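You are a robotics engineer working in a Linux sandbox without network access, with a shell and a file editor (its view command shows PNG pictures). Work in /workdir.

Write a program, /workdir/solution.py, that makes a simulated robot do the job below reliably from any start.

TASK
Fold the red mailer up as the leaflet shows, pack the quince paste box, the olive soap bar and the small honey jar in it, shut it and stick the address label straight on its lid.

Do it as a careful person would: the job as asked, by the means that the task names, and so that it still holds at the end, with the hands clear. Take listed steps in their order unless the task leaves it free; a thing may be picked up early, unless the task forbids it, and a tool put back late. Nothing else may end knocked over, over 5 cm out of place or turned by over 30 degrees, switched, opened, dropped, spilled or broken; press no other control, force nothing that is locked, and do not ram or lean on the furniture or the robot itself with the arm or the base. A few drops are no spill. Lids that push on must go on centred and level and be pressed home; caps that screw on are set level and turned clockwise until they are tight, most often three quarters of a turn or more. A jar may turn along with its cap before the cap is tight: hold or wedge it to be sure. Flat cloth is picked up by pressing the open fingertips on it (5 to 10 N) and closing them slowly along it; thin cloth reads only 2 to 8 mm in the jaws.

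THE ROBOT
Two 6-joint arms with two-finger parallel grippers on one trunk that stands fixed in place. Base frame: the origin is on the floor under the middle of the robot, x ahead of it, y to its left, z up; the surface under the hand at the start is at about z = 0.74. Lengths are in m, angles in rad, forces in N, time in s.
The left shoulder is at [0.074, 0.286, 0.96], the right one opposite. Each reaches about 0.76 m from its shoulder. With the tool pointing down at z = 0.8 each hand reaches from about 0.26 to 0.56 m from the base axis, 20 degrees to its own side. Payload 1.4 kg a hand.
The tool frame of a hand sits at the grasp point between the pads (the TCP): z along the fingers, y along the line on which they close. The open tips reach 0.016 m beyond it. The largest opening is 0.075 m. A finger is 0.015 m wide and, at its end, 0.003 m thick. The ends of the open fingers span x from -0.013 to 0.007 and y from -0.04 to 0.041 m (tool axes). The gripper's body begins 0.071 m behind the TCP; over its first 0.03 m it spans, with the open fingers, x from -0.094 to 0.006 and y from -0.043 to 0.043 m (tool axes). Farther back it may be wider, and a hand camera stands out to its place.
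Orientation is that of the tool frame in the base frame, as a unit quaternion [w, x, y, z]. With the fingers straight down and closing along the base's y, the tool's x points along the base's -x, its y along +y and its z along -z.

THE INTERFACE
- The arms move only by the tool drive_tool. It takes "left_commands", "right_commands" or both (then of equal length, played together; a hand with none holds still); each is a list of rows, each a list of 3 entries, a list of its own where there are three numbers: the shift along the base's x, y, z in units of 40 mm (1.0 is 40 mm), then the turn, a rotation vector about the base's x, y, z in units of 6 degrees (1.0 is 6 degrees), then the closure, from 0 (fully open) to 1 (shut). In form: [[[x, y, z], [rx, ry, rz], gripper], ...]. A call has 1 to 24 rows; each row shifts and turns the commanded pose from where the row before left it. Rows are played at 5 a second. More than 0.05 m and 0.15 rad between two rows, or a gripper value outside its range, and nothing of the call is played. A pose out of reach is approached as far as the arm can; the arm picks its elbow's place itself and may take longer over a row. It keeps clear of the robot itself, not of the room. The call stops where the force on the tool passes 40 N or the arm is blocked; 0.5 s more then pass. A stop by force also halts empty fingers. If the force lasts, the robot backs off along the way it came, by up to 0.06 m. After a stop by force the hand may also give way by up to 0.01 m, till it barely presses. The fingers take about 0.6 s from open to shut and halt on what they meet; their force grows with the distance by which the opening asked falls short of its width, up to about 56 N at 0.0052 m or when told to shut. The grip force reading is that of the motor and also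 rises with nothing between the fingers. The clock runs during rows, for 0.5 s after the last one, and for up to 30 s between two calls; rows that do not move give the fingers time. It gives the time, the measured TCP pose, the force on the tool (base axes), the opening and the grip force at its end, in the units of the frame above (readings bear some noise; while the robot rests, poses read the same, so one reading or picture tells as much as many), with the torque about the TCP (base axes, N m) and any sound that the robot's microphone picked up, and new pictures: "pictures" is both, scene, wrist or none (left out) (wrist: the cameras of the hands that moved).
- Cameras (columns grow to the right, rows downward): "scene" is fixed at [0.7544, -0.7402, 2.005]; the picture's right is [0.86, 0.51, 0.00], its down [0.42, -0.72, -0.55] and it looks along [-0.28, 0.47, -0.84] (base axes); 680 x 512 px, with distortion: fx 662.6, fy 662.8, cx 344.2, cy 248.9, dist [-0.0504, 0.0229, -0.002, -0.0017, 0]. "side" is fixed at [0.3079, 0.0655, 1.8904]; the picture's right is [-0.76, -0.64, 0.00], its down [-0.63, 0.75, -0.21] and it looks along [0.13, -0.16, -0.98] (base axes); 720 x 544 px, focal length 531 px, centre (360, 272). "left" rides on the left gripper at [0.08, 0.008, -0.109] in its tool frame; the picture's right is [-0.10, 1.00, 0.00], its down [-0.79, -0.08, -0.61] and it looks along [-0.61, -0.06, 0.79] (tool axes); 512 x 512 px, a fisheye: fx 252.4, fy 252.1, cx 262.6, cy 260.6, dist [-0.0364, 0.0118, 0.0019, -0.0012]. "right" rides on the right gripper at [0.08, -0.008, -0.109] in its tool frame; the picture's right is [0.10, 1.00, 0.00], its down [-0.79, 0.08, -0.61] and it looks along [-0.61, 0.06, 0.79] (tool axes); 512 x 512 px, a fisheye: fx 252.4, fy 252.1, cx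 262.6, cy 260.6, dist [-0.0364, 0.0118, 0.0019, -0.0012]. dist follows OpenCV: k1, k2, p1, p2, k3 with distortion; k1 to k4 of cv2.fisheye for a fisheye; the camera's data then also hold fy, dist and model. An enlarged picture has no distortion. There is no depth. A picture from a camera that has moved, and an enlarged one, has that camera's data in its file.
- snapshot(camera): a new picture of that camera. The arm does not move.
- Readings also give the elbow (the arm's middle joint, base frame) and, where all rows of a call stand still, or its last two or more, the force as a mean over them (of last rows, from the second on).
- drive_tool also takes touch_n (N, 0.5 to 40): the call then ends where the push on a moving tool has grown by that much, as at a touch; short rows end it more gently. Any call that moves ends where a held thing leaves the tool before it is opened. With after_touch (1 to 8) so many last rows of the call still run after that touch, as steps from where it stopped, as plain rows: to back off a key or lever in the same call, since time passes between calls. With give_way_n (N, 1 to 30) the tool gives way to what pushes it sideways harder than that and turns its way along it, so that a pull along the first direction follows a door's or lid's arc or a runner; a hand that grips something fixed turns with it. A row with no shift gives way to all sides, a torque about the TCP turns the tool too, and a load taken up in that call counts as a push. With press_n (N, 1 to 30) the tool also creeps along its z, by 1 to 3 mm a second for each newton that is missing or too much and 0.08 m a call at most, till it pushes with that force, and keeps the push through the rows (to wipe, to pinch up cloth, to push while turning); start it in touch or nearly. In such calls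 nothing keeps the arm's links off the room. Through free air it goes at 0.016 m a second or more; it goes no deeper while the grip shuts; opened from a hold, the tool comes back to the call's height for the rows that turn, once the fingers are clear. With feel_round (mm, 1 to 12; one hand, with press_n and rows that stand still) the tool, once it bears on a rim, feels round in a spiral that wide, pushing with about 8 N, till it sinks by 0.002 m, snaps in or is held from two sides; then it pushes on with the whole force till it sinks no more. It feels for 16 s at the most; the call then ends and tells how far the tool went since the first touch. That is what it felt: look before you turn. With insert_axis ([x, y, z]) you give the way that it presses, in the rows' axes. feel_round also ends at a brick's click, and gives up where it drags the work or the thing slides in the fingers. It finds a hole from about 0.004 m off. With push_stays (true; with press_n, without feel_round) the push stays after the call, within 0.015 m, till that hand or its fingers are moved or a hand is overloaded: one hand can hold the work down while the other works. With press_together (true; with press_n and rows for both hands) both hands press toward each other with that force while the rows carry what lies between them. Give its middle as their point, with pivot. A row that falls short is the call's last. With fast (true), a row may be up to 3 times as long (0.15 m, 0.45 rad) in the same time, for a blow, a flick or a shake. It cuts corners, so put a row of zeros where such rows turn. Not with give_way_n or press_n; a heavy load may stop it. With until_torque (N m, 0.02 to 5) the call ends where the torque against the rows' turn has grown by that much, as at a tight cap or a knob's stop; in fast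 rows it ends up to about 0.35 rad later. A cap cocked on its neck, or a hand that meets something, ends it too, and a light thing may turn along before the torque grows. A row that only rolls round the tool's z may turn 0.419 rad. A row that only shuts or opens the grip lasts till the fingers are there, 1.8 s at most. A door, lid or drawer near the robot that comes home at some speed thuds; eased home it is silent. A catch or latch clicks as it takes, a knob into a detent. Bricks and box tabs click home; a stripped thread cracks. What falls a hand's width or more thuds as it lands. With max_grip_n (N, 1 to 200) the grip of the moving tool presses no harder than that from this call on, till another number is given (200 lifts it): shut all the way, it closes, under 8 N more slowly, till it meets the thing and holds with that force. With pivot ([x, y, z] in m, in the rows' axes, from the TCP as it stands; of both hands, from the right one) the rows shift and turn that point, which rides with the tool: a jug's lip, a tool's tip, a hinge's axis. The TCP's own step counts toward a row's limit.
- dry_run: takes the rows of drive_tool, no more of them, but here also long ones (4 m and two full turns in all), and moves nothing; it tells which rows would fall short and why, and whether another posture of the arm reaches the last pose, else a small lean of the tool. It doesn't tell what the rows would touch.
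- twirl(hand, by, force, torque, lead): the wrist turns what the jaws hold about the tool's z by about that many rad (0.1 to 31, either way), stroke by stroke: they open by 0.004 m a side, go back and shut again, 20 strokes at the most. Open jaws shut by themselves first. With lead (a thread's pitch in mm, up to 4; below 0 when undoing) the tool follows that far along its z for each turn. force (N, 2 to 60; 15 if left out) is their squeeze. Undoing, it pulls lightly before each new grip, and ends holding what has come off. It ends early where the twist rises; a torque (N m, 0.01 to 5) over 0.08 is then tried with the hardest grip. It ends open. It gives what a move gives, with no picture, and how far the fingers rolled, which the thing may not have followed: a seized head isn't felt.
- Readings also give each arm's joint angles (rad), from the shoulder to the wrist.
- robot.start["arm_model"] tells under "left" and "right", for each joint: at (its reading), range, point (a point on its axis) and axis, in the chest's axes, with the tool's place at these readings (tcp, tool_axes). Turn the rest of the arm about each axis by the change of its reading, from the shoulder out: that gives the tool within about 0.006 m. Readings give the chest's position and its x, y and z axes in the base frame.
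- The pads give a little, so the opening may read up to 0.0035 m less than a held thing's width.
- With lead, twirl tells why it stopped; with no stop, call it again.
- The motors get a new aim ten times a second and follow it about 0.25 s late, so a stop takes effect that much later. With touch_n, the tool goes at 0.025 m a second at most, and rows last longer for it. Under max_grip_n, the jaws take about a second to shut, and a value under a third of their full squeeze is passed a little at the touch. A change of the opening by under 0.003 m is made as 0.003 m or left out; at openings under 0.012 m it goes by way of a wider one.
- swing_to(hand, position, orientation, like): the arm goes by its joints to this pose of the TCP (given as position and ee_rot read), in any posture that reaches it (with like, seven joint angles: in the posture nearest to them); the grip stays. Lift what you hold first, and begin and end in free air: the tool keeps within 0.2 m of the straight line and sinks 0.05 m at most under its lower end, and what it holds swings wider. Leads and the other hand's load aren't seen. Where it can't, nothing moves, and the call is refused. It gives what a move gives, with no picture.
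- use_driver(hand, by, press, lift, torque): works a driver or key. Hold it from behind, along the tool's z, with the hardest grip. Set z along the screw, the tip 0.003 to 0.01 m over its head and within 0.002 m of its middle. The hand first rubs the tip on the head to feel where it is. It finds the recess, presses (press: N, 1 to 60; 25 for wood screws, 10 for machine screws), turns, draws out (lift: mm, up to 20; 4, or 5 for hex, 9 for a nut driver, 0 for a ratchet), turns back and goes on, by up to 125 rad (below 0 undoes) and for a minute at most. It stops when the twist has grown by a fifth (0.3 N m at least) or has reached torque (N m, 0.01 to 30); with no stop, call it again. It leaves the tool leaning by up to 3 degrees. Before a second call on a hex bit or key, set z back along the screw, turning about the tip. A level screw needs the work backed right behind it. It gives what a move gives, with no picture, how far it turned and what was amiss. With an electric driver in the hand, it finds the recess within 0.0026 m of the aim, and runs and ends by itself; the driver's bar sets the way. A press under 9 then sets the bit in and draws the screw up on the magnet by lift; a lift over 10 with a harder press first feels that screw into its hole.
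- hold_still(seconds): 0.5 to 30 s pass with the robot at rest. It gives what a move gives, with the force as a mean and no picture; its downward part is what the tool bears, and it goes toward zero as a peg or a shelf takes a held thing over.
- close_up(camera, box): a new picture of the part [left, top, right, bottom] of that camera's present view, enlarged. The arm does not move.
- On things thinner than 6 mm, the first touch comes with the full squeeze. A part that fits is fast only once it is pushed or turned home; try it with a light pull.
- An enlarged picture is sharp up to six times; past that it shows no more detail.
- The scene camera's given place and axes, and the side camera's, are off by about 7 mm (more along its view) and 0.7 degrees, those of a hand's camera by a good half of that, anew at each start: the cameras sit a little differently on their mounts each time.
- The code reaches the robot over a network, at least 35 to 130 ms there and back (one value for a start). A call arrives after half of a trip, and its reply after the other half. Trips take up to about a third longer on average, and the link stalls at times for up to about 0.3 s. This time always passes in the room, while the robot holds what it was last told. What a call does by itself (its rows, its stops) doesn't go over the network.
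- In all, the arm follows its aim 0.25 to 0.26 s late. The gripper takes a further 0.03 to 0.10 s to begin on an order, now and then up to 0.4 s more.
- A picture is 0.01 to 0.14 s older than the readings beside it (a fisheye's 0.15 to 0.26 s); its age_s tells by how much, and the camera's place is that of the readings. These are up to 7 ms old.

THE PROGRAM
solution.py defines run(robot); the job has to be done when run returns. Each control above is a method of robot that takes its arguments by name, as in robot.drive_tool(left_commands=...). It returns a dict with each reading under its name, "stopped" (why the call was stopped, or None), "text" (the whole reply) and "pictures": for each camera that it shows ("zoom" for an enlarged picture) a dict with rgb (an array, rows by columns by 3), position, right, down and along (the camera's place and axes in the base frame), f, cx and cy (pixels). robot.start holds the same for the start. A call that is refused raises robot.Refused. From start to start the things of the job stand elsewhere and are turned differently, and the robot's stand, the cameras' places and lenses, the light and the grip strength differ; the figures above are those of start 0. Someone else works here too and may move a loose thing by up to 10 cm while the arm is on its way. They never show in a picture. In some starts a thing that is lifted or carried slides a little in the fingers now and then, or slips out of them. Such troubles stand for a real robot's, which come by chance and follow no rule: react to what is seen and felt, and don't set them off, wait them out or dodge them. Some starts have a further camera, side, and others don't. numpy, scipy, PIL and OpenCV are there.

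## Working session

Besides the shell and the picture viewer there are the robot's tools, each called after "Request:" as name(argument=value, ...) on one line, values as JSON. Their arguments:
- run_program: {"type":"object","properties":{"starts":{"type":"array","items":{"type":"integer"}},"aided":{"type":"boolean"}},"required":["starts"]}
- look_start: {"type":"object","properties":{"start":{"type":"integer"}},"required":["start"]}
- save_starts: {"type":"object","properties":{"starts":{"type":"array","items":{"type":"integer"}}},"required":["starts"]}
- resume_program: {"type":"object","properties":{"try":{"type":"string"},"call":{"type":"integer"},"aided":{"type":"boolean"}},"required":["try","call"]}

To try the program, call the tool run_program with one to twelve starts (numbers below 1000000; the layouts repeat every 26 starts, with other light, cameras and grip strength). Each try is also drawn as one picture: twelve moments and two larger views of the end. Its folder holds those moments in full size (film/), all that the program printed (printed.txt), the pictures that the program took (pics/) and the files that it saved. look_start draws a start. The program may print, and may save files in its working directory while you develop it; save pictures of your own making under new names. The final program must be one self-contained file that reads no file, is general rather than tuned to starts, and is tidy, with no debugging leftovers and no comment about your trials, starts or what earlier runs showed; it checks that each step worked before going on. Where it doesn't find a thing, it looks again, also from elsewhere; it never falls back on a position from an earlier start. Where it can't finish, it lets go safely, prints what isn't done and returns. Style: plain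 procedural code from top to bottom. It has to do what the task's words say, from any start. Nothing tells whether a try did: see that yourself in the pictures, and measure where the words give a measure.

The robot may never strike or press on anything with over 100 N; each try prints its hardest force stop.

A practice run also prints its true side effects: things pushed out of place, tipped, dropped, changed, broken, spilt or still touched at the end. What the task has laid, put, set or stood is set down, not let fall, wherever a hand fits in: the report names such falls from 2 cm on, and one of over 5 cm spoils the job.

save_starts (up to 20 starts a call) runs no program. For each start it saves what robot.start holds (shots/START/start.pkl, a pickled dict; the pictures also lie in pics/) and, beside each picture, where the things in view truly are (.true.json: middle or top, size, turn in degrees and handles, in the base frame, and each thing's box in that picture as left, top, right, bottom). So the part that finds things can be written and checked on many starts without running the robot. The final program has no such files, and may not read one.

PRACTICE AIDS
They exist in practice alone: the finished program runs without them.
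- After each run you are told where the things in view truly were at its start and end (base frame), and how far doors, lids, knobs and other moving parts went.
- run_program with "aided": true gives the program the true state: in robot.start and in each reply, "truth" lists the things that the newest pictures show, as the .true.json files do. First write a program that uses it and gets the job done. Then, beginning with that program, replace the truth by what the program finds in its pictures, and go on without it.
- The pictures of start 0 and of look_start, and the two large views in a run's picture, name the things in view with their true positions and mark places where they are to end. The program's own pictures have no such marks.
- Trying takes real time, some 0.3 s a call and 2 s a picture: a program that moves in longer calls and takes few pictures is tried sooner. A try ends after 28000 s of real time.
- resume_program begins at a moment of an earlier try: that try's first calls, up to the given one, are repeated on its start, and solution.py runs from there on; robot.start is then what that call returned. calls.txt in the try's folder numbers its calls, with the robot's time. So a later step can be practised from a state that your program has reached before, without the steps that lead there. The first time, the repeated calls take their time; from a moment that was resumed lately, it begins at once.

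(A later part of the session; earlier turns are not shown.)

```bash
cd /workdir; cat src/a_core.py
```

```text
"""Folds the red mailer, packs the three goods in it, shuts it and sticks the address label on its lid.

The arms are first calibrated on the flat blank. Each step is then checked by fitting a model of the mailer's panels
to the hand cameras' pictures, and is repeated if it has not worked. S holds what is known of the arms and the work.
"""
import re
from itertools import product

import cv2
import numpy as np
from scipy.ndimage import map_coordinates
from scipy.optimize import least_squares
from scipy.spatial.transform import Rotation

HANDS = ('left', 'right')
OTHER = dict(left='right', right='left')
OUT = dict(left=-1, right=1)
TABLE = 0.74
MM = 1e-3
X, Y, Z = np.eye(3)
S = {}


class Trouble(Exception):
    """The job cannot go on."""


class Balked(Exception):
    """A step did not go as planned and has to be begun again."""


# ---------------------------------------------------------------- geometry

def vec(*parts):
    return np.array(parts, float)


def unit(v):
    return np.asarray(v, float) / np.linalg.norm(v)


def cross(a, b):
    return np.stack([a[..., 1] * b[..., 2] - a[..., 2] * b[..., 1],
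                     a[..., 2] * b[..., 0] - a[..., 0] * b[..., 2],
                     a[..., 0] * b[..., 1] - a[..., 1] * b[..., 0]], -1)


def turn(v):
    """Rotation matrix of a rotation vector."""
    return cv2.Rodrigues(np.asarray(v, float))[0]


def turn_of(R):
    return Rotation.from_matrix(R).as_rotvec()


def about(axis, degrees):
    return turn(np.asarray(axis, float) * np.radians(degrees))


def nearest_rotation(M):
    u, _, vt = np.linalg.svd(M)
    return u @ vt


def wrap(degrees, period=360.0):
    return (degrees + period / 2) % period - period / 2


def heading(degrees):
    return vec(np.cos(np.radians(degrees)), np.sin(np.radians(degrees)))


def bearing(v):
    return np.degrees(np.arctan2(v[1], v[0]))


def tool_axes(along, closing):
    """Tool orientation with the fingers along one direction, closing along another."""
    z = unit(along)
    y = unit(closing - z * (z @ closing))
    return np.column_stack([cross(y, z), y, z])


def down(yaw=0.0, lean=0.0, roll=0.0):
    """Fingers down, the back of the hand toward yaw; lean swings the tips that way, roll to its left."""
    return about(Z, yaw) @ about(X, roll) @ about(Y, -lean) @ np.diag([-1.0, 1.0, -1.0])


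# ---------------------------------------------------------------- arm model

JOINTS = [0, 1, 3, 4, 5, 6]
LEAST_ELBOW = np.radians(22)
STIFFNESS = vec(80, 80, 80, 10, 10, 10)
BACKLASH = vec(2.1, 1.4, 0.8, 1.6, 2.1, 4.1) * 1e-3
SAG = vec(0, 3.5, 0, 9.0, 9.0, 0) * 1e-3
# A joint trails its order by its friction and is off it by a bias; both grow with the torque of the hand's weight.
FRICTION = np.array([(5.5, 2, 9, 15.5, 12.5, 14.5), (0, 5.8, 3, 0, 12, 0)]) * 1e-3
BIAS = np.array([(1, 5.5, -4.3, 1.5, 0.5, 0), (0, -2.2, 0, 0, -9, 0)]) * 1e-3
# An arm's errors are its joints' offsets, its foot's turn and shift, and its camera's shift and turn.
USUAL_ERRORS = np.r_[np.zeros(6), 0, -0.02, 0, 0, 0, -0.003, np.zeros(6)]
ERROR_SPREAD = np.repeat([0.008, 0.04, 0.009, 0.006, 0.004, 0.005], 3)


def new_arm(start, hand):
    model, chest = start['arm_model'][hand], np.array(start['chest position'])
    axes = np.array(model['axis'])[JOINTS]
    low, high = np.array(model['range'])[JOINTS].T
    low[2] = max(low[2], LEAST_ELBOW)
    arm = dict(hand=hand, at=np.array(model['at'])[JOINTS], low=low, high=high,
               points=np.array(model['point'])[JOINTS] + chest,
               axes=axes / np.linalg.norm(axes, axis=1)[:, None],
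               tcp=np.array(model['tcp']) + chest, R=nearest_rotation(np.array(model['tool_axes']).T),
               errors=USUAL_ERRORS, way=np.zeros(6), trim=np.zeros(6), grip=0.0, push=np.zeros(3), twist=np.zeros(3))
    arm['aim'] = np.array(start[hand + '_joint angles'])[JOINTS]
    arm['sent'] = arm['aim'].copy()
    arm['goal'] = true_chain(arm, arm['aim'])[:2]
    return arm


def chain(arm, q):
    """Tool pose, joint points and joint axes of the ideal arm."""
    R, t = np.eye(3), np.zeros(3)
    points, axes = np.empty((6, 3)), np.empty((6, 3))
    for i in range(6):
        points[i], axes[i] = R @ arm['points'][i] + t, R @ arm['axes'][i]
        R = R @ turn(arm['axes'][i] * (q[i] - arm['at'][i]))
        t = points[i] - R @ arm['points'][i]
    return R @ arm['tcp'] + t, R @ arm['R'], points, axes


def weight_torques(p, R, points, axes):
    return (axes * cross(p + R @ vec(-0.044, 0, -0.1) - points, -9.0 * Z)).sum(1)


def true_chain(arm, q, way=None, errors=None):
    """The same for the real arm, with its joint offsets, backlash, sag and mounting error."""
    errors = arm['errors'] if errors is None else errors
    way = arm['way'] if way is None else way
    p, R, points, axes = chain(arm, q + errors[:6] - BACKLASH * way + SAG * weight_torques(*chain(arm, q)))
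    B, foot = turn(errors[6:9]), arm['points'][0]
    shift = foot + errors[9:12] - B @ foot
    return B @ p + shift, B @ R, points @ B.T + shift, axes @ B.T


def solve_joints(arm, p, R, seed=None):
    """Joint readings at which the real tool has this pose, and by how far it is missed."""
    q = (arm['aim'] if seed is None else seed).copy()
    for _ in range(30):
        at, axes_now, points, axes = true_chain(arm, q)
        miss = np.r_[p - at, 0.1 * turn_of(R @ axes_now.T)]
        if np.linalg.norm(miss) < 1e-4:
            break
        J = np.vstack([cross(axes, at - points).T, 0.1 * axes.T])
        free = np.ones(6, bool)
        for _ in range(2):
            step = free * (J.T @ np.linalg.solve((J * free) @ J.T + 2e-5 * np.eye(6), miss))
            free &= ~(((q <= arm['low'] + 0.0301) & (step < 0)) | ((q >= arm['high'] - 0.0301) & (step > 0)))
        moved = np.clip(q + step * min(1.0, 0.4 / (np.abs(step).max() + 1e-9)), arm['low'] + 0.03, arm['high'] - 0.03)
        if np.abs(moved - q).max() < 1e-4:
            break
        q = moved
    return q, np.linalg.norm(miss)


def joints(hand):
    return np.array(S['reading'][hand + '_joint angles'])[JOINTS]


def pose(hand):
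    """Where the tool really is."""
    return true_chain(S[hand], joints(hand))[:2]


def aimed(hand):
    """Where the tool was last told to be."""
    return S[hand]['goal']


def width(hand):
    return S['reading'][hand + '_gripper_width']


# ---------------------------------------------------------------- moving

TIP = vec(-0.002, 0, 0.014)
EYE = vec(0.08, 0, -0.109)
TRUNK = 0.211, 0.934


def order(arm, goal, push, twist):
    """Motor order that brings the tool to a pose against the joints' friction and adds a push and twist there."""
    q = solve_joints(arm, *goal)[0]
    way = np.clip(arm['way'] + (q - arm['aim']) / 0.004, -1, 1)
    arm['trim'] = arm['trim'] * np.exp(-np.abs(q - arm['aim']) / 0.1 - np.abs(way - arm['way']))
    q = q + BACKLASH * (way - arm['way'])
    arm.update(aim=q, way=way, goal=goal, push=push, twist=twist)
    p, R, points, axes = true_chain(arm, q)
    load = weight_torques(p, R, points, axes)
    lag = way * (FRICTION[0] + FRICTION[1] * np.abs(load)) + BIAS[0] + BIAS[1] * load
    wanted = q + lag + arm['trim'] + (cross(axes, p - points) @ push + axes @ twist) / STIFFNESS
    return np.clip(wanted, arm['low'] + 0.002, arm['high'] - 0.002)


def take_note(reply):
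    S['reading'] = reply
    S['clicks'] += sum(line.count('click') for line in reply['text'].split('\n') if line.startswith('heard'))


def send(orders, grips, carrying=False, **options):
    """Plays joint orders of one or both arms as rows of drive_tool."""
    aims, rows = {hand: [] for hand in orders}, {hand: [] for hand in orders}
    for i in range(len(next(iter(orders.values())))):
        parts = 1
        for hand in orders:
            p0, R0 = chain(S[hand], S[hand]['sent'])[:2]
            p1, R1 = chain(S[hand], orders[hand][i])[:2]
            size = max(np.linalg.norm(p1 - p0) / 0.046, np.linalg.norm(turn_of(R1 @ R0.T)) / 0.14,
                       np.abs(orders[hand][i] - S[hand]['sent'])[:3].max() / 0.18)
            parts = max(parts, int(np.ceil(size)))
        for hand in orders:
            p0, R0 = chain(S[hand], S[hand]['sent'])[:2]
            for q in np.linspace(S[hand]['sent'], orders[hand][i], parts + 1)[1:]:
                p1, R1 = chain(S[hand], q)[:2]
                aims[hand].append(q)
                rows[hand].append([((p1 - p0) / 0.04).tolist(), (np.degrees(turn_of(R1 @ R0.T)) / 6).tolist(),
                                   float(np.clip(grips[hand][i], 0, 1))])
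                p0, R0 = p1, R1
            S[hand]['sent'], S[hand]['grip'] = orders[hand][i], grips[hand][i]
    count = len(next(iter(rows.values())))
    for i in range(0, count, 24):
        extra = {key: value for key, value in options.items() if key != 'pictures' or i + 24 >= count}
        take_note(S['robot'].drive_tool(**{hand + '_commands': rows[hand][i:i + 24] for hand in rows}, **extra))
        stop = S['reading']['stopped'] or ''
        short = [hand for hand in orders if hand + ' hand out of reach' in S['reading']['text']]
        if 'left the tool' in stop and not carrying:
            row = re.search(r'row (\d+)', stop)
            done = min(i + (int(row[1]) if row else 24), count - 1)
            orders = {hand: aims[hand][done:] if hand in aims else [S[hand]['sent']] * (count - done) for hand in HANDS}
            grips = {hand: [r[2] for r in rows[hand][done:]] if hand in rows else [S[hand]['grip']] * (count - done)
                     for hand in HANDS}
            for hand in HANDS:
                take_up_pose(hand)
            return send(orders, grips, **options)
        if stop or short:
            for hand in HANDS if stop else short:
                take_up_pose(hand)
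                S[hand].update(aim=joints(hand), goal=pose(hand), way=np.zeros(6), trim=np.zeros(6), push=0 * Z, twist=0 * Z)
            raise Balked('the arm was held up')


def take_up_pose(hand):
    """After a stop or a row that fell short: makes the measured pose the commanded one, so that this is known again."""
    now, S[hand]['sent'] = S['reading'], joints(hand)
    try:
        take_note(S['robot'].swing_to(hand=hand, position=now[hand + '_position'], orientation=now[hand + '_ee_rot'],
                                      like=now[hand + '_joint angles']))
    except S['robot'].Refused:
        pass


def way_point(p=None, R=None, grip=None, push=None, at=TIP, twist=None):
    """Brings the point at (tool axes) to p and pushes with it; what is left out stays as it is."""
    return dict(p=p, R=R, grip=grip, push=push, at=at, twist=twist)


def off_the_body(arm, p, R, at, push, twist):
    """The attitude R, tilted about the point p as far as it takes to keep the hand's camera off the robot's trunk.

    The order for a push lies beyond the pose, and it too has to stay clear."""
    for _ in range(2):
        camera = R @ (EYE - at)
        if p[2] + camera[2] < TRUNK[1] and camera[2] > 0.04 and p[0] + camera[0] < TRUNK[0] + 0.03:
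            tool, axes = chain(arm, order(dict(arm), (p - R @ at, R), push, twist))[:2]
            nearest = min(p[0] + camera[0], (tool + axes @ EYE)[0] + 0.02)
            R = turn(Y * max(0, TRUNK[0] - nearest) / camera[2]) @ R
    return R


def follow(paths, speed=0.12, rest=1, late=False, **options):
    """Moves one or both tools in step through their way points, in straight lines."""
    orders, grips = {hand: [] for hand in paths}, {hand: [] for hand in paths}
    for i in range(max(len(path) for path in paths.values())):
        legs, count = {}, 1
        for hand, path in paths.items():
            if i >= len(path):
                continue
            arm, at = S[hand], path[i]['at']
            p, R = arm['goal']
            a = dict(p=p + R @ at, R=R, grip=(grips[hand] or [arm['grip']])[-1], push=arm['push'], twist=arm['twist'])
            b = {**a, **{key: value for key, value in path[i].items() if value is not None}}
            if path[i]['push'] is not None and path[i]['twist'] is None:
                b['twist'] = cross(b['R'] @ at, b['push'])
            legs[hand] = a, b, turn_of(b['R'] @ R.T)
            size = max(np.linalg.norm(b['p'] - a['p']), 0.25 * np.linalg.norm(legs[hand][2]))
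            count = max(count, int(np.ceil(max(size / (0.2 * speed), np.linalg.norm(b['push'] - a['push']) / 6) - 0.01)))
        for t in np.arange(1, count + 1) / count:
            for hand in paths:
                if hand not in legs:
                    orders[hand].append((orders[hand] or [S[hand]['sent']])[-1])
                    grips[hand].append((grips[hand] or [S[hand]['grip']])[-1])
                    continue
                a, b, spin = legs[hand]
                now = {key: a[key] + t * (b[key] - a[key]) for key in ('p', 'grip', 'push', 'twist')}
                R = off_the_body(S[hand], now['p'], turn(t * spin) @ a['R'], b['at'], now['push'], now['twist'])
                orders[hand].append(order(S[hand], (now['p'] - R @ b['at'], R), now['push'], now['twist']))
                grips[hand].append(now['grip'])
    for hand in paths:
        orders[hand] += orders[hand][-1:] * rest
        grips[hand] += grips[hand][-1:] * rest
        if late:
            grips[hand] = [S[hand]['grip']] + grips[hand][:-2] + grips[hand][-1:]
    return send(orders, grips, **options)


def move(hand, p=None, R=None, grip=None, push=None, at=TIP, **options):
    return follow({hand: [way_point(p, R, grip, push, at)]}, **options)


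def settle(*hands, within=0.001, tries=3):
    """Takes out what friction has left of the error, in free air."""
    for _ in range(tries):
        orders = {}
        for hand in hands:
            arm = S[hand]
            if np.linalg.norm(pose(hand)[0] - aimed(hand)[0]) < within:
                continue
            error = arm['aim'] - joints(hand)
            back = (np.abs(error) > 0.0025) & (error * arm['way'] < 0)
            arm['trim'] = np.where(back, 0.0, arm['trim'] + error * (error * arm['way'] >= 0))
            arm['way'] = np.where(back, np.sign(error), arm['way'])
            arm['trim'] -= back * 0.002 * arm['way']
            arm['aim'] = solve_joints(arm, *arm['goal'])[0]
            orders[hand] = [order(arm, arm['goal'], arm['push'], arm['twist'])] * 2
        if not orders:
            return
        send(orders, {hand: [S[hand]['grip']] * 2 for hand in orders})


def come_to_rest(hand):
    """Waits till the arm has stopped swinging."""
    for _ in range(8):
        before = joints(hand)
        take_note(S['robot'].hold_still(seconds=0.5))
        if np.abs(joints(hand) - before).max() < 0.0035:
            return


def tip(hand, at=TIP):
    p, R = pose(hand)
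    return p + R @ at


def closure(opening):
    return 1 - opening / 75.0


def corner(lean):
    """The lowest point of the fingertips when the hand leans by so much."""
    return vec(np.interp(lean, [-4, 4], [-0.009, 0.006]), 0, 0.014)


def azimuth(hand, p):
    return bearing(p - S[hand]['points'][0])


def distance(hand, p):
    return np.linalg.norm((p - S[hand]['points'][0])[:2])


def reach(hand, p, R, at=TIP, slack=0.001):
    """Joint readings for this pose, or None."""
    seed = vec(np.radians(azimuth(hand, p)) * S[hand]['axes'][0][2], 0.5, 1.4, 1.2, 1.57, 0)
    q, miss = solve_joints(S[hand], p - R @ at, R, seed)
    return q if miss < slack else None


def margin(hand, p, R, at=TIP):
    """Degrees that the tightest joint has left in this pose; below 0 where the arm cannot or may not go there."""
    q = reach(hand, p, R, at)
    camera = p + R @ (EYE - at)
    if q is None or (camera[0] < TRUNK[0] and camera[2] < TRUNK[1]):
        return -1.0
    return np.degrees(np.minimum(q - S[hand]['low'], S[hand]['high'] - q).min())


def balls(hand, q):
    """Hand and forearm as spheres: centres and radii."""
    p, R, points, _ = true_chain(S[hand], q)
    on_tool = np.array([(-44, 0, -90), (-25, 0, -40), (-2, 0, 6), (80, 0, -115), (-64, 65, -45), (-64, -65, -45)]) * MM
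    centres = np.vstack([p + on_tool @ R.T, points[3:], np.linspace(points[3], points[2], 6)[1:]])
    return centres, vec(30, 18, 5, 28, 10, 10, 62, 47, 50, 30, 30, 30, 30, 45) * MM


def clearance(hand, q, other=None):
    """Gap between the two arms."""
    a, radii_a = balls(hand, q)
    b, radii_b = balls(OTHER[hand], S[OTHER[hand]]['aim'] if other is None else other)
    return (np.linalg.norm(a[:, None] - b, axis=2) - radii_a[:, None] - radii_b).min()


def route(hand, point):
    """Way points to a way point, with the wrist turning the way that its joints allow."""
    arm, at = S[hand], point['at']
    q = reach(hand, point['p'], point['R'], at, 0.02)
    if q is None:
        raise Balked('a pose is out of reach')
    p, R = aimed(hand)
    p = p + R @ at
    count = int(np.abs(q - arm['aim']).max() / 0.4) + 1
    return [way_point(p + t * (point['p'] - p), true_chain(arm, arm['aim'] + t * (q - arm['aim']))[1] if t < 1 else point['R'],
                      point['grip'], 0 * Z, at) for t in np.arange(1, count + 1) / count]


def go_to(points, rest=0, **options):
    """Moves one or both hands through free air."""
    follow({hand: route(hand, point) for hand, point in points.items()}, speed=0.22, rest=rest, **options)


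def travel(hand, p, R, grip=None, at=TIP, **options):
    go_to({hand: way_point(p, R, grip, at=at)}, **options)


def stow(*hands):
    go_to({hand: way_point(vec(0.33, -0.3 * OUT[hand], 0.92), down(0)) for hand in hands})
```

```bash
cd /workdir; cat src/c_flat.py; cat dev/har.py; cat dev/use.sh; cat dev/lg.py; ls runs | tail -30
```

```text
# ---------------------------------------------------------------- learning the arms' errors from the flat blank

MIDDLE = vec(0, 55, 0)
JOINT_NOISE = vec(1, 1, 1, 2.5, 2.5, 2.5) * 1e-3


def box_frame(x, y, yaw):
    return about(Z, yaw), vec(x, y, TABLE)


def spot(x, y, z=0.0):
    """A point of the mailer's frame (mm) in the base frame."""
    B, origin = box_frame(*S['mailer'][:3])
    return origin + B @ vec(x, y, z) * MM


def way(x, y, z=0.0):
    return about(Z, S['mailer'][2]) @ vec(x, y, z)


def held(yaw=0.0, lean=0.0, roll=0.0):
    return down(S['mailer'][2] + yaw, lean, roll)


def gaze(target, R, far):
    """The way point from which the hand's camera sees a target from so far, clear of the fingers."""
    return way_point(target - R @ (far * unit(vec(-0.15, 0, 1)) + EYE - TIP), R, 0)


def viewpoints(hand, target, count):
    """Safe poses from which the hand sees the target, as unlike each other as can be, in a short order."""
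    points, angles = [], []
    for yaw in azimuth(hand, target) + vec(-80, -40, 0, 40, 80):
        for lean, roll, far in [(l, r, f) for l in (0, 20, 40) for r in (-40, 0, 40) for f in (0.28, 0.36)]:
            point = gaze(target, down(yaw, lean, roll), far)
            if point['p'][2] > 0.87 and 0.25 < point['p'][0] < 0.58 and margin(hand, point['p'], point['R']) > 10:
                q = reach(hand, point['p'], point['R'])
                if clearance(hand, q) > 0.08:
                    points.append(point)
                    angles.append(q)
    if len(points) < count:
        raise Trouble('the blank cannot be seen from enough sides')
    gaps = np.linalg.norm(np.array(angles)[:, None] - angles, axis=2)
    chosen = [gaps.sum(1).argmin()]
    while len(chosen) < count:
        chosen.append(gaps[chosen].min(0).argmax())
    tour = chosen[:1]
    while len(tour) < count:
        tour.append(min(set(chosen) - set(tour), key=lambda i: gaps[tour[-1], i]))
    return [points[i] for i in tour]


def sighting(view):
    """Where a hand's camera stood relative to the flat blank, or None if it did not see it well."""
    steps = np.r_[0.02, 0.02, 4, np.zeros(len(NAMES) - 1)]
    state = climb(outline_score([view]), S['mailer'], steps)[0]
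    fit = fit_mailer([view], state, 0 * state, (14, 9, 5, 3, 2, 2), (0.02, 0.1))
    if fit['fitting'] < 110 or fit['share'] < 0.75:
        return None
    B, origin = box_frame(*state[:3])
    real = fit['views'][0]
    points, axes = chain(S[view['arm']], view['q'])[2:]
    sway = np.vstack([cross(axes, view['p'] - points).T, axes.T]) * JOINT_NOISE
    doubt = fit['doubt'][-6:, -6:] + sway @ sway.T + np.diag([0.0004] * 3 + [0.001] * 3) ** 2
    return dict({key: view[key] for key in ('arm', 'q', 'way', 'mount')}, p=B.T @ (real['p'] - origin), R=B.T @ real['R'],
                weight=np.linalg.inv(np.linalg.cholesky(doubt)))


def fit_errors(rounds):
    """Fits both arms' errors and the blank's place in each round of sightings. Returns the misfit of the last round."""
    def misfits(v):
        parts = []
        for sightings, place in zip(rounds, v[36:].reshape(-1, 3)):
            B, origin = box_frame(*place)
            for seen in sightings:
                p, R = camera_pose(seen, v[18 * HANDS.index(seen['arm']):][:18])
                parts.append(seen['weight'] @ np.r_[p - origin - B @ seen['p'], turn_of(R @ (B @ seen['R']).T)])
        return np.r_[(v[:36] - np.tile(USUAL_ERRORS, 2)) / np.tile(ERROR_SPREAD, 2), np.ravel(parts)]

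    start = np.r_[S['left']['errors'], S['right']['errors'], np.ravel(S['places'] + [S['mailer'][:3]])]
    scale = np.r_[ERROR_SPREAD, ERROR_SPREAD, [0.01, 0.01, 1] * len(rounds)]
    result = least_squares(misfits, start, x_scale=scale, max_nfev=8)
    result = least_squares(misfits, result.x, x_scale=scale, loss='soft_l1', f_scale=2.5, max_nfev=8)
    return result.x, np.sqrt((result.fun[-6 * len(rounds[-1]):].reshape(-1, 6) ** 2).mean(1))


def stand_by(*hands):
    go_to({hand: way_point(vec(0.27, -0.42 * OUT[hand], 0.97), down(-30 * OUT[hand]), 0) for hand in hands})


def find_blank():
    """Looks for the flat blank with one camera after another."""
    for camera in 'scene', 'left', 'right':
        if camera in HANDS:
            go_to({camera: gaze(vec(0.43, -0.05 * OUT[camera], TABLE), down(40 * OUT[camera], 25), 0.45)}, rest=2)
        view = photograph(camera)
        if camera in HANDS:
            stand_by(camera)
        state = search_blank([view])
        fit = fit_mailer([view], state, 0 * state, (12, 8, 5, 3, 2, 2), (0.02, 0.05))
        if fit['fitting'] > 100 and fit['share'] > 0.7:
            S['mailer'] = state
            return
    raise Trouble('the flat mailer is not found')


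def calibrate(count):
    """Photographs the flat blank from many poses of both hands, and learns from that where the hands really are."""
    for _ in range(3):
        stand_by(*HANDS)
        find_blank()
        sightings = []
        for hand in HANDS:
            for point in viewpoints(hand, spot(*MIDDLE), count):
                go_to({hand: point}, rest=2)
                sightings.append(sighting(photograph(hand)))
            stand_by(hand)
        sightings = [seen for seen in sightings if seen]
        if min(sum(seen['arm'] == hand for seen in sightings) for hand in HANDS) < count - 2:
            continue
        fitted, misfit = fit_errors(S['rounds'] + [sightings])
        if (misfit > 2.5).sum() > 1:
            continue
        S['rounds'].append(sightings)
        S['places'] = list(fitted[36:].reshape(-1, 3))
        S['mailer'][:3] = fitted[-3:]
        for hand, errors in zip(HANDS, fitted[:36].reshape(2, 18)):
            S[hand]['errors'] = errors
            S[hand]['goal'] = true_chain(S[hand], S[hand]['aim'])[:2]
        return
    raise Trouble('the arms could not be calibrated on the blank')


def begin(robot):
    S.clear()
    S.update(robot=robot, reading=robot.start, gains={}, rounds=[], places=[], things={}, edges={}, holder=None, carried=None,
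             locked=[], packed=[], stuck=None, spin=0.0, clicks=0, label_tries=0)
    for hand in HANDS:
        S[hand] = new_arm(robot.start, hand)
"""dev harness around prog.py"""
import pickle,time,sys,functools,traceback,glob,os,builtins
import numpy as np, cv2
import prog as P
from prog import *
np.set_printoptions(precision=1,suppress=True,linewidth=220)
SHORT=dict(zip(['front','back','left front ear','right front ear','left back ear','right back ear','left outer','left top','left inner','right outer','right top','right inner','lid','left wing','right wing','tuck'],'F B lf rf lb rb LO LT LI RO RT RI lid lw rw tk'.split()))
TRUE=dict(zip(SHORT,['front wall','back wall','left front ear','right front ear','left back ear','right back ear','left outer wall','left wall top','left inner wall','right outer wall','right wall top','right inner wall','lid','left lid wing','right lid wing','tuck flap']))
H={'shots':[],'log':[],'out':[]}
def print(*a,**k):
    if H.get('live'): H['out'].append(' '.join(str(x) for x in a)); open('out.txt','w').write('\n'.join(H['out'])+'\n')
    else: builtins.print(*a,**k)
class Spy:
    def __init__(s,robot,n0=0): s._r=robot; s.n=n0; s.start=robot.start; s.Refused=robot.Refused; s.truth={}; s.t0=time.time(); s.note(robot.start)
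    def note(s,r):
        for t in r.pop('truth',[]): s.truth[t['name'].replace('red mailer ','')]=dict(t,n=s.n)
    def __getattr__(s,k):
        f=getattr(s._r,k)
        def g(**a):
            r=f(**a); s.n+=1; s.note(r)
            if k=='snapshot': H['picture']=r['pictures'][a['camera']]
            if r.get('stopped'): print('  !! call',s.n,where(),r['stopped'][11:75],[r[h+'_ft_force'] for h in HANDS] if 'limit' in r['stopped'] else '')
            for line in r.get('text','').split('\n'):
                if 'out of reach' in line and k!='dry_run': print('  !! call',s.n,where(),line[:200])
                elif k in('drive_tool','hold_still') and not line.startswith(('left','right','chest','time','stopped','stops so')) and line.strip(): print('  ~~ call',s.n,where(),line[:100])
            if k=='drive_tool': H['log'].append((s.n,where(),r['time_s'],{h:(true_chain(S[h],np.array(r[h+'_joint angles'])[JOINTS])[0]-aimed(h)[0],r[h+'_gripper_width']) for h in HANDS},true_text(),r.get('left_joint angles'),r.get('right_joint angles'),{h:dict({k:np.copy(S[h][k]) for k in('aim','sent','way','trim','push','errors')},force=r[h+'_ft_force'],rows=a.get(h+'_commands')) for h in HANDS},r.get('stopped')))
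            return r
        return g
PLUMB={'g','send','follow','move','go_to','travel','settle','photograph','wrapped','<listcomp>','<dictcomp>','where','attempt','take_up_pose','<lambda>','shot'}
def where():
    fr=[f for f in traceback.extract_stack() if f.filename.endswith(('prog.py','solution.py')) and f.name not in PLUMB]
    return f'{fr[-1].name}:{fr[-1].lineno}' if fr else ''
def true_state():
    T=S['robot'].truth; m=T.get('red mailer'); x=np.full(19,np.nan)
    if not m: return x
    x[:3]=*m['centre'][:2],m['yaw']
    for k,v in TRUE.items():
        if v in T and T[v]['n']>=m['n']-1: x[SLOT[k]]=T[v]['now']
    return x
def angle_text(x): return ' '.join(f'{v}={x[SLOT[k]]:.0f}' for k,v in SHORT.items() if abs(x[SLOT[k]])>.5)
def true_text():
    x=true_state(); return '' if np.isnan(x[0]) else f'[{x[0]*1000:.0f} {x[1]*1000:.0f} {x[2]:.0f}] '+angle_text(x)
def ck(name):
    d={k:v for k,v in S.items() if k!='robot'}; d['n']=S['robot'].n; d['gauge']=H.get('gauge')
    d['stage']=name; pickle.dump(d,open(f'ck_{name}.pkl','wb')); print(f'== ck {name} call {d["n"]} t={S["reading"].get("time_s")} real={time.time()-S["robot"].t0:.0f}',flush=True)
def hook(name,after):
    f=getattr(P,name)
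    @functools.wraps(f)
    def wrapped(*a,**k):
        r=f(*a,**k); after(r,*a,**k); return r
    setattr(P,name,wrapped)
def keep(view,camera):
    H['shots'].append(dict(n=S['robot'].n,tag=where(),camera=camera,picture=H['picture'],gains=np.median(S['gains'][camera],0),meta={k:view[k] for k in('arm','q','way','mount','p','R') if k in view},truth=dict(S['robot'].truth),true=true_state(),belief=S.get('mailer',np.zeros(19)).copy(),arm={k:np.copy(S[camera][k]) for k in('aim','trim','way','sent','errors')} if camera in HANDS else None))
hook('photograph',keep)
def main(f,resume=None):
    def run(robot):
        H['shots'].clear(); H['log'].clear()
        if resume:
            d=pickle.load(open(resume,'rb')); S.clear(); S.update(d); H['gauge']=d.get('gauge'); S['robot']=Spy(robot,d['n'])
            if 'left_position' in robot.start: S['reading']={**S['reading'],**robot.start}
        else: P.begin(Spy(robot))
        try: f(S['robot'])
        except Exception as e: print(''.join(traceback.format_tb(e.__traceback__)[-3:]),repr(e))
        finally:
            pickle.dump(H['shots'],open('shots.pkl','wb')); pickle.dump(H['log'],open('log.pkl','wb')); ck('z')
    return run
def load_view(s):
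    v=new_view(s['picture'],s.get('gains',1.0)); v.update(s['meta']); return v

def to_belief(x):
    b,t=H['gauge']; dy=wrap(b[2]-t[2]); x=x.copy(); x[:2]=b[:2]+(about(Z,dy)@vec(*(x[:2]-t[:2]),0))[:2]; x[2]+=dy; return x
def caller():
    return '/'.join(f.name for f in traceback.extract_stack() if f.filename.endswith('prog.py') and f.name not in PLUMB|{'persist','carry_out','observe','measure_mailer'})[-40:]
def measured(fit,views,state,slots,wide=False):
    H['shots'][-1]['asked']=(len(views),state.copy(),list(slots),wide)
    t=true_state(); s=f'{S["robot"].n} {caller().split("/",1)[-1]} n{fit["fitting"]} {fit["share"]:.2f}'
    if np.isnan(t[0]) or H.get('gauge') is None: return print(s,f'<{fit["state"][0]*1000:.0f} {fit["state"][1]*1000:.0f} {fit["state"][2]:.0f}>',angle_text(fit['state']))
    t=to_belief(t); e=fit['state']-t; e[2]=wrap(e[2])
    print(s,f'e({e[0]*1000:.0f} {e[1]*1000:.0f} {e[2]:.1f})',' '.join(f'{v}{e[SLOT[k]]:+.0f}' for k,v in SHORT.items() if abs(e[SLOT[k]])>3.5),short_true())
    if H.get('crutch'):
        bad=np.abs(e)>np.r_[.008,.008,3,[7]*16]
        if bad.any() or fit['share']<=.55: print('   crutch'); fit['state']=np.where(np.isnan(t),state,t); fit['state'][2]=state[2]+wrap(t[2]-state[2]); fit['share']=1; fit['fitting']=200
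def short_true():
    x=true_state(); old=H.get('last',np.zeros(19)); ch=np.abs(x-old)>1.5; H['last']=np.where(ch,x,old)
    return f'[{x[0]*1000:.0f} {x[1]*1000:.0f} {x[2]:.0f}] '+' '.join(f'{v}={x[SLOT[k]]:.0f}' for k,v in SHORT.items() if ch[SLOT[k]])
hook('measure_mailer',measured)
def found(place,name):
    t=S['robot'].truth.get(name); s=f'{S["robot"].n} found {name[:6]} {place*[1000,1000,1]}'
    if t and H.get('gauge') is not None:
        e=place-to_belief(vec(*t['centre'][:2],t['yaw']+90*(name==LABEL))); s+=f' e({e[0]*1000:.0f} {e[1]*1000:.0f} {wrap(e[2],180)*(name!=JAR):.1f})'
    print(s)
hook('find',found)
def gauge(r,*a):
    t=true_state()
    if not np.isnan(t[0]): H['gauge']=S['mailer'][:3].copy(),t[:3]; print('gauge',(H['gauge'][0]-t[:3])*[1000,1000,1])
hook('calibrate',gauge)
def balk(s,*a): print('  balk',S['robot'].n,where(),*a); Exception.__init__(s,*a)
P.Balked.__init__=balk
hook('lift_edge',lambda r,*a:r or print('  edge missed'))
STAGES=[('cal',lambda:P.calibrate(9))]+[(k,lambda f=f:P.carry_out(getattr(P,f))) for k,f in dict(clear='clear_the_table',walls='raise_walls',ears='turn_in_ears',sides='lock_sides',packed='pack_goods',shut='shut_box',label='stick_label').items()]
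DEFAULTS=dict(clicks=0,label_tries=0,stuck=None,carried=None,gains={k:[np.ones(3)] for k in('left','right','scene')})
def lab():
    t=S['robot'].truth.get('address label'); return f"label {(np.array(t['centre'])*1000).round()} y{t['yaw']} t{t['tilt']} z{t['foot_top_z']} n{t['n']}" if t else ''
hook('fit_label',lambda r,*a:print(S['robot'].n,'offset',r,lab()))
hook('take_label',lambda r,*a:print(S['robot'].n,'took',a,width('right'),lab()))
hook('press_label',lambda r,*a:print(S['robot'].n,'stuck',S['stuck'],lab(),true_text()[:16]))
def staged(until='label',crutch=False,extra=None,at=None):
    def run(robot):
        H.update(shots=[],log=[],out=[],live=True,crutch=crutch,gauge=None); names=[k for k,_ in STAGES]; first=0
        if robot.start.get('time_s',0)>0:
            for f in ['/workdir/runs/'+at+'.pkl'] if at else sorted(glob.glob('/workdir/runs/*/ck_*.pkl'),reverse=True)[:600]:
                d=pickle.load(open(f,'rb'))
                if at: break
                if d.get('stage') in names and all(d['reading'].get(k)==robot.start.get(k) for k in('time_s','left_joint angles','right_joint angles')): break
            else: builtins.print('no checkpoint',robot.start.get('time_s')); return
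            S.clear(); S.update(DEFAULTS); S.update(d); H['gauge']=d['gauge']; S['robot']=Spy(robot,d['n']); S['reading']={**S['reading'],**robot.start}; first=names.index(d['stage'])+1; print('resumed',f)
        else: P.begin(Spy(robot))
        try:
            for k,f in STAGES[first:names.index(until)+1]: f(); ck(k)
            if extra: extra()
            builtins.print('done',until)
        except Exception as e:
            print('>'.join(f'{f.name}:{f.lineno}' for f in traceback.extract_tb(e.__traceback__)[2:]),repr(e)); builtins.print(repr(e))
        finally:
            pickle.dump(H['shots'],open('shots.pkl','wb')); pickle.dump(H['log'],open('log.pkl','wb')); ck('z')
    return run
def zoom(p,half,name,camera='scene'):
    v=new_view(S['robot'].start['pictures'][camera],1.0) if 'scene_view' not in H and camera in S['robot'].start.get('pictures',{}) else H.get('scene_view') or photograph(camera)
    H['scene_view']=v; c=project(v,p); h=half*v['f']/np.linalg.norm(p-v['p'])
    r=S['robot'].close_up(camera=camera,box=[int(c[0]-h),int(c[1]-h),int(c[0]+h),int(c[1]+h)]); cv2.imwrite(name+'.png',r['pictures']['zoom']['rgb'][:,:,::-1])
def shot(camera,name): cv2.imwrite(name+'.png',S['robot'].snapshot(camera=camera)['pictures'][camera]['rgb'][:,:,::-1])
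def at_call(run,n,f,**more):
    """resumes run after call n (the last call of a move) and runs f"""
    def go(robot):
        H.update(shots=[],log=[],out=[],live=True,crutch=False); D=f'/workdir/runs/{run}/'
        d=max((d for d in (pickle.load(open(g,'rb')) for g in glob.glob(D+'ck_*.pkl')) if d['n']<=n),key=lambda d:d['n'])
        S.clear(); S.update(DEFAULTS); S.update(d); H['gauge']=d['gauge']; S['robot']=Spy(robot,n); S['reading']={**S['reading'],**robot.start}
        for l in pickle.load(open(D+'log.pkl','rb')):
            if d['n']<l[0]<=n:
                for h in HANDS:
                    a=l[7][h]; S[h].update({k:a[k] for k in('aim','sent','way','trim','push','errors')})
                    if a['rows']: S[h]['grip']=a['rows'][-1][2]
        for h in HANDS: S[h]['goal']=true_chain(S[h],S[h]['aim'])[:2]; S[h]['twist']=cross(S[h]['goal'][1]@TIP,S[h]['push'])
        later=[s for s in pickle.load(open(D+'shots.pkl','rb')) if s['n']>n]
        if later: S['mailer']=later[0]['belief'].copy()
        S.update(more)
        try: f()
        except Exception as e: print('>'.join(f'{g.name}:{g.lineno}' for g in traceback.extract_tb(e.__traceback__)[1:]),repr(e)); builtins.print(repr(e))
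        finally: pickle.dump(H['shots'],open('shots.pkl','wb')); pickle.dump(H['log'],open('log.pkl','wb')); ck('z')
    return go
def fine(*keys): x=true_state(); return ' '.join(f'{v}={x[SLOT[k]]:.1f}' for k,v in SHORT.items() if v in keys)
def tips():
    x=true_state(); B,o=box_frame(*to_belief(x)[:3]); out=''
    for h in HANDS:
        R=B.T@pose(h)[1]; out+=f' {h[0]}{B.T@(tip(h)-o)*1000} w{width(h)*1000:.1f}'
    return out
def adopt(ckname,f,**more):
    """resumes a run without checkpoints, with the calibration of another run of that start"""
    def go(robot):
        H.update(shots=[],log=[],out=[],live=True,crutch=False)
        d=pickle.load(open(f'/workdir/runs/{ckname}.pkl','rb')); S.clear(); S.update(DEFAULTS); S.update(d); H['gauge']=d['gauge']; S['robot']=Spy(robot,0); S['reading']={**S['reading'],**robot.start}
        for h in HANDS: S[h].update(aim=joints(h),sent=joints(h),way=np.zeros(6),trim=np.zeros(6),push=0*Z,twist=0*Z,grip=closure(width(h)/MM)); S[h]['goal']=pose(h)
        S.update(more)
        try: f()
        except Exception as e: print('>'.join(f'{g.name}:{g.lineno}' for g in traceback.extract_tb(e.__traceback__)[1:]),repr(e)); builtins.print(repr(e))
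        finally: pickle.dump(H['shots'],open('shots.pkl','wb')); pickle.dump(H['log'],open('log.pkl','wb')); ck('z')
    return go
#!/bin/bash
# use.sh 'python expression for run'
printf "import sys; sys.path.insert(0,'/workdir/dev')\nfrom har import *\n%s\n" "$1" > /workdir/solution.py
"""lg.py run first last [keys]: tips in the true box frame and true angles, call by call"""
import sys,pickle,re; sys.path.insert(0,'/workdir/dev')
from har import *
run=sys.argv[1]; C=pickle.load(open(f'/workdir/runs/{run}/ck_z.pkl','rb')); S.update(C); H['gauge']=C['gauge']; keys=sys.argv[4].split(',') if len(sys.argv)>4 else None; old={}; oq={}
for l in pickle.load(open(f'/workdir/runs/{run}/log.pkl','rb')):
    if int(sys.argv[2])<=l[0]<=int(sys.argv[3]):
        m=re.match(r'\[(.*)\] ?(.*)',l[4]); x=vec(*map(float,m[1].split()))*[MM,MM,1]; B,o=box_frame(*to_belief(x)); s=''
        for h,q in zip(HANDS,l[5:7]):
            p,R=true_chain(S[h],np.array(q)[JOINTS])[:2]; t=B.T@(p+R@TIP-o)*1000
            if t[2]<170 and np.abs(t-oq.get(h,1e3)).max()>1.5:
                oq[h]=t; s+=f' {h[0]}({t[0]:.0f} {t[1]:.0f} {t[2]:.0f})'
                if l[3]: e=B.T@l[3][h][0]*1000; s+=f'e({e[0]:.0f} {e[1]:.0f} {e[2]:.0f})w{l[3][h][1]*1000:.0f}'
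        A=dict(a.split('=') for a in m[2].split()); A['box']=m[1]
        print(l[0],l[1].split(':')[0][:10]+s,' '.join(f'{k}={v}' for k,v in A.items() if v!='nan' and old.get(k)!=v and (not keys or k in keys))); old.update({k:v for k,v in A.items() if v!='nan'})
120_start5225
120_start5226
120_start5227
120_start5228
120_start5229
120_start5230
120_start5231
120_start5232
120_start5233
120_start5236
120_start5237
121_start5228
121_start5229
123_start5229
124_start5229
125_start5229
126_start5229
127_start5234
127_start5235
127_start5238
127_start5239
127_start5240
127_start5246
127_start5249
127_start5250
127_start5253
127_start5254
127_start5255
127_start5270
128_start5229
```

```bash
cd /workdir; grep -n "^def " src/e_fold.py | head -70; sed -n '/^def measure_mailer/,/^def lift_edge/p' src/e_fold.py | head -150; cat runs/128_start5229/out.txt
```

```text
5:def angle(name):
9:def lookout(hand):
20:def measure_mailer(views, expected, slots, wide=False):
43:def observe(expected=None, upset=False, closer=None):
63:def withdraw(hand):
77:def back_off():
94:def persist(what, done, step, *arguments, creases=(), tries=6):
115:def stroke(hand, point, inward, spin, pinned):
135:def turn_blank(spin, pinned):
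157:def blank_offset():
162:def blank_ready(slack):
167:def move_blank():
181:def lift_edge(hand, hinge, out, length, R):
204:def on_wall(end, x, radius, degrees, roll, moment=0.0):
211:def overbend(hand, end, x, roll, top):
221:def under_tuck(back, lid, tuck, depth, roll, push=0.0):
228:def bend_front():
233:def bend_tuck():
238:def prepare_blank():
248:def raise_back_wall():
273:def round_the_lid():
279:def raise_front_wall():
300:def lies_at(stage):
304:def carry(stage):
332:def at_side(hand, s, y, z):
336:def side_way(hand, v):
340:def mirrored(hand, yaw=0, lean=0, roll=0):
344:def on_base(hand, z, press=0.0, s=57, y=-6):
348:def let_go_of_base():
356:def hold_base(hand):
370:def bend_inner_wall(hand):
377:def on_ear(hand, end, degrees, attitude, push=0.0, off=0.0):
387:def ears(hand):
391:def ears_in(hand):
395:def look_at_ears(hand):
402:def fold_ears(hand):
427:def seat_back_ear(hand):
438:def fork(hand, s, z, opening, lean, roll, push=(0, 0)):
444:def on_inner_wall(outer, curl, radius, off):
450:def straddle(hand, outer, curl, radius, height):
462:def roll_side(hand):
480:def lock_side(hand):
510:def locked(hand):
520:def fold_side(hand):
def measure_mailer(views, expected, slots, wide=False):
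    """Fits the mailer's state to views, first by its outline and then by its edges. The creases in slots may have any angle."""
    steps = np.r_[0.02, 0.02, 5, [8.0 * (slot in slots) for slot in SLOT.values()]]
    spread = np.r_[0.01, 0.01, 3, [10 if slot in slots else 4 if abs(expected[slot]) > 3 else 0.5 for slot in SLOT.values()]]
    outline = outline_score(views)
    score = lambda state: outline(state) - len(views) * np.abs(state - expected)[3:].sum() / 2
    shifts = [(x, y, yaw) for x in (-0.07, 0, 0.07) for y in (-0.07, 0, 0.07) for yaw in (-25, 0, 25)] if wide else [(0, 0, 0)]
    state = max((climb(score, np.r_[expected[:3] + shift, expected[3:]], steps * (np.arange(len(steps)) < 3), 2) for shift in shifts),
                key=lambda result: result[1])[0]
    fit = None
    for _ in range(2):
        before = state
        for group in [[slot] for slot in slots] + [pair for pair in CHAINS if wide and set(pair) <= set(slots)]:
            trials = np.array(list(product(*(np.r_[state[slot], expected[slot], -45:125:15] for slot in group))))
            states = np.tile(state, (len(trials), 1))
            states[:, group] = trials
            state = max(states, key=score)
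        if fit is None or np.abs(state - before).max() > 12:
            fit = fit_mailer(views, climb(score, state, steps, 3)[0], spread)
            state, outline = fit['state'], outline_score(fit['views'])
    return fit


def observe(expected=None, upset=False, closer=None):
    """Looks at the mailer with the free hands. expected tells the creases that were worked on, and their likely angles."""
    hands = ['left'] if S['carried'] else [hand for hand in HANDS if hand != S['holder']]
    state = S['mailer'].copy()
    slots = [SLOT[name] for name in expected or {}]
    state[slots] = list((expected or {}).values())
    for wide in upset, True, True:
        views = []
        for points in [closer] * bool(closer) + [{hand: lookout(hand) for hand in hands}]:
            go_to(points, rest=2)
            views += [photograph(hand) for hand in points]
        fit = measure_mailer(views, np.r_[search_blank(views)[:3], state[3:]] if wide and angle('back') < 45 else state, slots, wide)
        stow(*hands)
        if fit['fitting'] > 40 * len(hands) and fit['share'] > 0.55:
            S['mailer'] = fit['state']
            return
        slots = [slot for slot in SLOT.values() if abs(state[slot]) > 3 or slot in slots] if wide else slots
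    raise (Balked if S['holder'] else Trouble)('the mailer is not in the shape that it should have')


def withdraw(hand):
    """Lets go, but not of the label, draws the hand back the way that it points and puts it away."""
    p, R = tip(hand), pose(hand)[1]
    opening = min(75, width(hand) / MM + 15 * (width(hand) > 0.001))
    follow({hand: [way_point(p, R, None if S['carried'] == LABEL else closure(opening), 0 * Z)]}, rest=3, max_grip_n=200)
    if hand == 'left' and angle('back') > 45 and wrap(S['mailer'][2]) > -45 and (p - spot(0, 60)) @ way(0, 1) < 0:
        follow({hand: round_the_lid()[::-1][int(p[2] > 0.88):]}, speed=0.18, rest=0)
    else:
        for point in p - 0.06 * R[:, 2], vec(*(p - 0.08 * R[:, 2])[:2], 0.97):
            if p[2] < 0.96 and margin(hand, point, R) > 1:
                move(hand, point, rest=0)
    stow(hand)


def back_off():
    """Puts back what is carried and takes the hands away from the work: the holding one last, unless it bars the other's way."""
    hands = sorted(HANDS, key=lambda hand: hand == S['holder'])
    for _ in range(8):
        try:
            if S['carried'] in GOODS:
                put_back()
            while hands:
                withdraw(hands[0])
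                hands.pop(0)
            S['holder'] = None
            return
        except Balked:
            hands.reverse()
    raise Trouble('the hands do not come free')


def persist(what, done, step, *arguments, creases=(), tries=6):
    """Repeats a step, which works on these creases, till it shows to be done."""
    for _ in range(tries):
        if done():
            return
        try:
            step(*arguments)
        except Balked:
            back_off()
            observe({name: angle(name) for name in creases}, upset=True)
    if not done():
        raise Trouble(what)


# ---------------------------------------------------------------- laying the flat blank ready

# Points of the blank's rim (mm) at which a finger can push it round, with the way into the card there.
CATCHES = [((205, -56.2), (0, 1)), ((180, -57.7), (0, 1)), ((128, 158), (-0.82, 0.57)), ((140.3, 195), (-1, 0)), ((82, 266), (-1, 0)),
           ((-180, 57.7), (0, -1)), ((-205, 56.2), (0, -1)), ((-151.5, -88), (1, 0)), ((112, -121), (0, 1))]


def stroke(hand, point, inward, spin, pinned):
    """As much of the way of a finger that pushes the blank round its middle as the arm can go, and its worth.

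    The finger scrapes the table, where it would dig in if it went away from its arm."""
    pivot, path, worth = spot(*MIDDLE), [], 0
    holder = reach(OTHER[hand], pivot, *outward(OTHER[hand], pivot, 30))
    ahead = np.sign(spin) * cross(Z, point - pivot)
    for degrees in np.linspace(0, spin, int(abs(spin) / 7) + 2) if (point - 0.02 * inward)[0] > 0.345 else ():
        p, onward = pivot + about(Z, degrees) @ (point - 0.004 * inward - pivot), about(Z, degrees) @ unit(ahead)
        R, at = outward(hand, p)
        q, drawn = reach(hand, p, R, at), -onward[:2] @ heading(azimuth(hand, p))
        if p[0] < 0.27 or distance(hand, p) > 0.63 or q is None or drawn < -0.3:
            break
        if pinned and (holder is None or clearance(hand, q, holder) < 0.025):
            break
        path.append(way_point(p, R, 1, (4 + 3 * drawn) * onward - (4 + 2 * drawn) * Z, at))
        worth += (ahead @ inward) * (1 + 0.8 * R[2, 0]) * (degrees != 0)
    return worth, hand, path, inward


def turn_blank(spin, pinned):
    """One hand pushes the blank's rim round; the other pins its middle, or it drifts."""
    pivot, mirror = spot(*MIDDLE), vec(np.sign(spin), 1, 1)
    spin = np.sign(spin) * min(abs(spin), 70 if pinned else 18)
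    worth, hand, path, inward = max((stroke(hand, spot(*vec(*point, 0) * mirror), way(*vec(*inward, 0) * mirror), spin, pinned)
                                     for hand in HANDS for point, inward in CATCHES), key=lambda option: option[0])
    if not worth:
        if pinned:
            return turn_blank(spin, False)
        raise Trouble('the blank cannot be turned')
    R, at = outward(OTHER[hand], pivot, 30)
    if pinned:
        press_on(OTHER[hand], pivot + 0.003 * Z, R, 2, at)
    press_on(hand, path[0]['p'] - 0.024 * inward, path[0]['R'], 3, path[0]['at'])
    follow({hand: path}, speed=0.08)
    follow({hand: [way_point(tip(hand) + 0.01 * Z, push=0 * Z), way_point(tip(hand) + 0.07 * Z)]}, rest=0)
    if pinned:
        follow({OTHER[hand]: [way_point(push=0 * Z, at=at), way_point(pivot + 0.07 * Z, at=at)]}, rest=0)
    S['mailer'][2] += 0.85 * wrap(bearing(path[-1]['p'] - pivot) - bearing(path[0]['p'] - pivot))
    S['mailer'][:2] += (pivot - spot(*MIDDLE))[:2]


def blank_offset():
    """How far the blank's middle has to move, and how far the blank has to turn."""
    return vec(*S['stages']['flat'], TABLE) + MIDDLE * MM - spot(*MIDDLE), wrap(-S['mailer'][2])


def blank_ready(slack):
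    shift, spin = blank_offset()
    return np.linalg.norm(shift) < 0.015 * slack and abs(spin) < 6 * slack


def move_blank():
    shift, spin = blank_offset()
    if np.linalg.norm(shift) > 0.03 or abs(spin) < 6:
9  n507 0.87 e(1 -1 0.3)  [387 18 -90] LO=90 LT=95 LI=84 RO=90 RT=94 RI=86 lid=36 lw=86 rw=86 tk=61
F=88 B=94 lf=90 rf=89 lb=86 rb=86 LO=91 LT=92 LI=88 RO=90 RT=92 RI=88 lid=34 lw=86 rw=85 tk=62
36 lower_lid/shut_lid n604 0.83 e(0 -0 0.2) lid-10 rw-4 [389 18 -90] F=89 lid=91 lw=89 rw=89
== ck z call 37 t=1395.6 real=67
```

```bash
cd /workdir; python3 dev/lg.py 128_start5229 12 60 lid,tk,box,lw,rw | cut -c1-170
```

```text
12 shut_lid r(3 74 59)e(0 -1 -0)w0 lid=36 lw=86 rw=86 tk=61 box=386 18 -90
13 shut_lid 
14 shut_lid 
15 shut_lid l(2 -18 169)e(0 -0 3)w48 r(2 71 58)e(-1 -3 -2)w0 lid=38 lw=87 rw=87 tk=70
16 shut_lid l(1 -29 154)e(0 1 0)w48 lid=46 lw=88 rw=88 tk=72
17 shut_lid l(1 -35 145)e(-0 4 3)w45 r(1 67 57)e(-2 -6 -2)w0 lid=50 tk=73 box=387 18 -90
18 shut_lid l(0 -39 131)e(-1 4 4)w45 lid=56 tk=80
19 shut_lid l(-1 -37 120)e(-2 3 2)w41 lid=59 tk=93
20 shut_lid l(-1 -38 112)e(-3 -0 0)w38 lid=62 tk=98
21 shut_lid r(0 66 57)e(-3 -6 -2)w0 tk=100 box=388 18 -90
22 shut_lid l(1 -38 104)e(-2 1 8)w36 tk=104 box=389 17 -90
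23 shut_lid l(2 -38 86)e(-0 4 7)w36 r(0 68 58)e(-2 -2 -1)w0 lid=72 lw=89 rw=89 tk=111 box=390 17 -90
24 shut_lid l(3 -39 79)e(2 4 7)w36 lid=78 tk=108
25 shut_lid l(0 -53 91)e(1 1 -1)w52 r(4 83 59)e(1 -0 0)w0 lid=75 tk=101
26 shut_lid l(0 -61 78)e(-0 1 -3)w61 r(2 93 97)e(-1 -1 -1)w0 lid=84 tk=95
27 shut_lid l(-4 -69 64)e(-5 -3 -4)w70 lid=91 tk=88 box=389 18 -90
28 shut_lid r(4 94 99)e(-1 -0 1)w0 
29 shut_lid l(3 -61 141)e(2 5 2)w70 r(95 100 136)e(1 -0 -2)w0 
30 stow 
31 stow 
32 observe 
37 stow 
```

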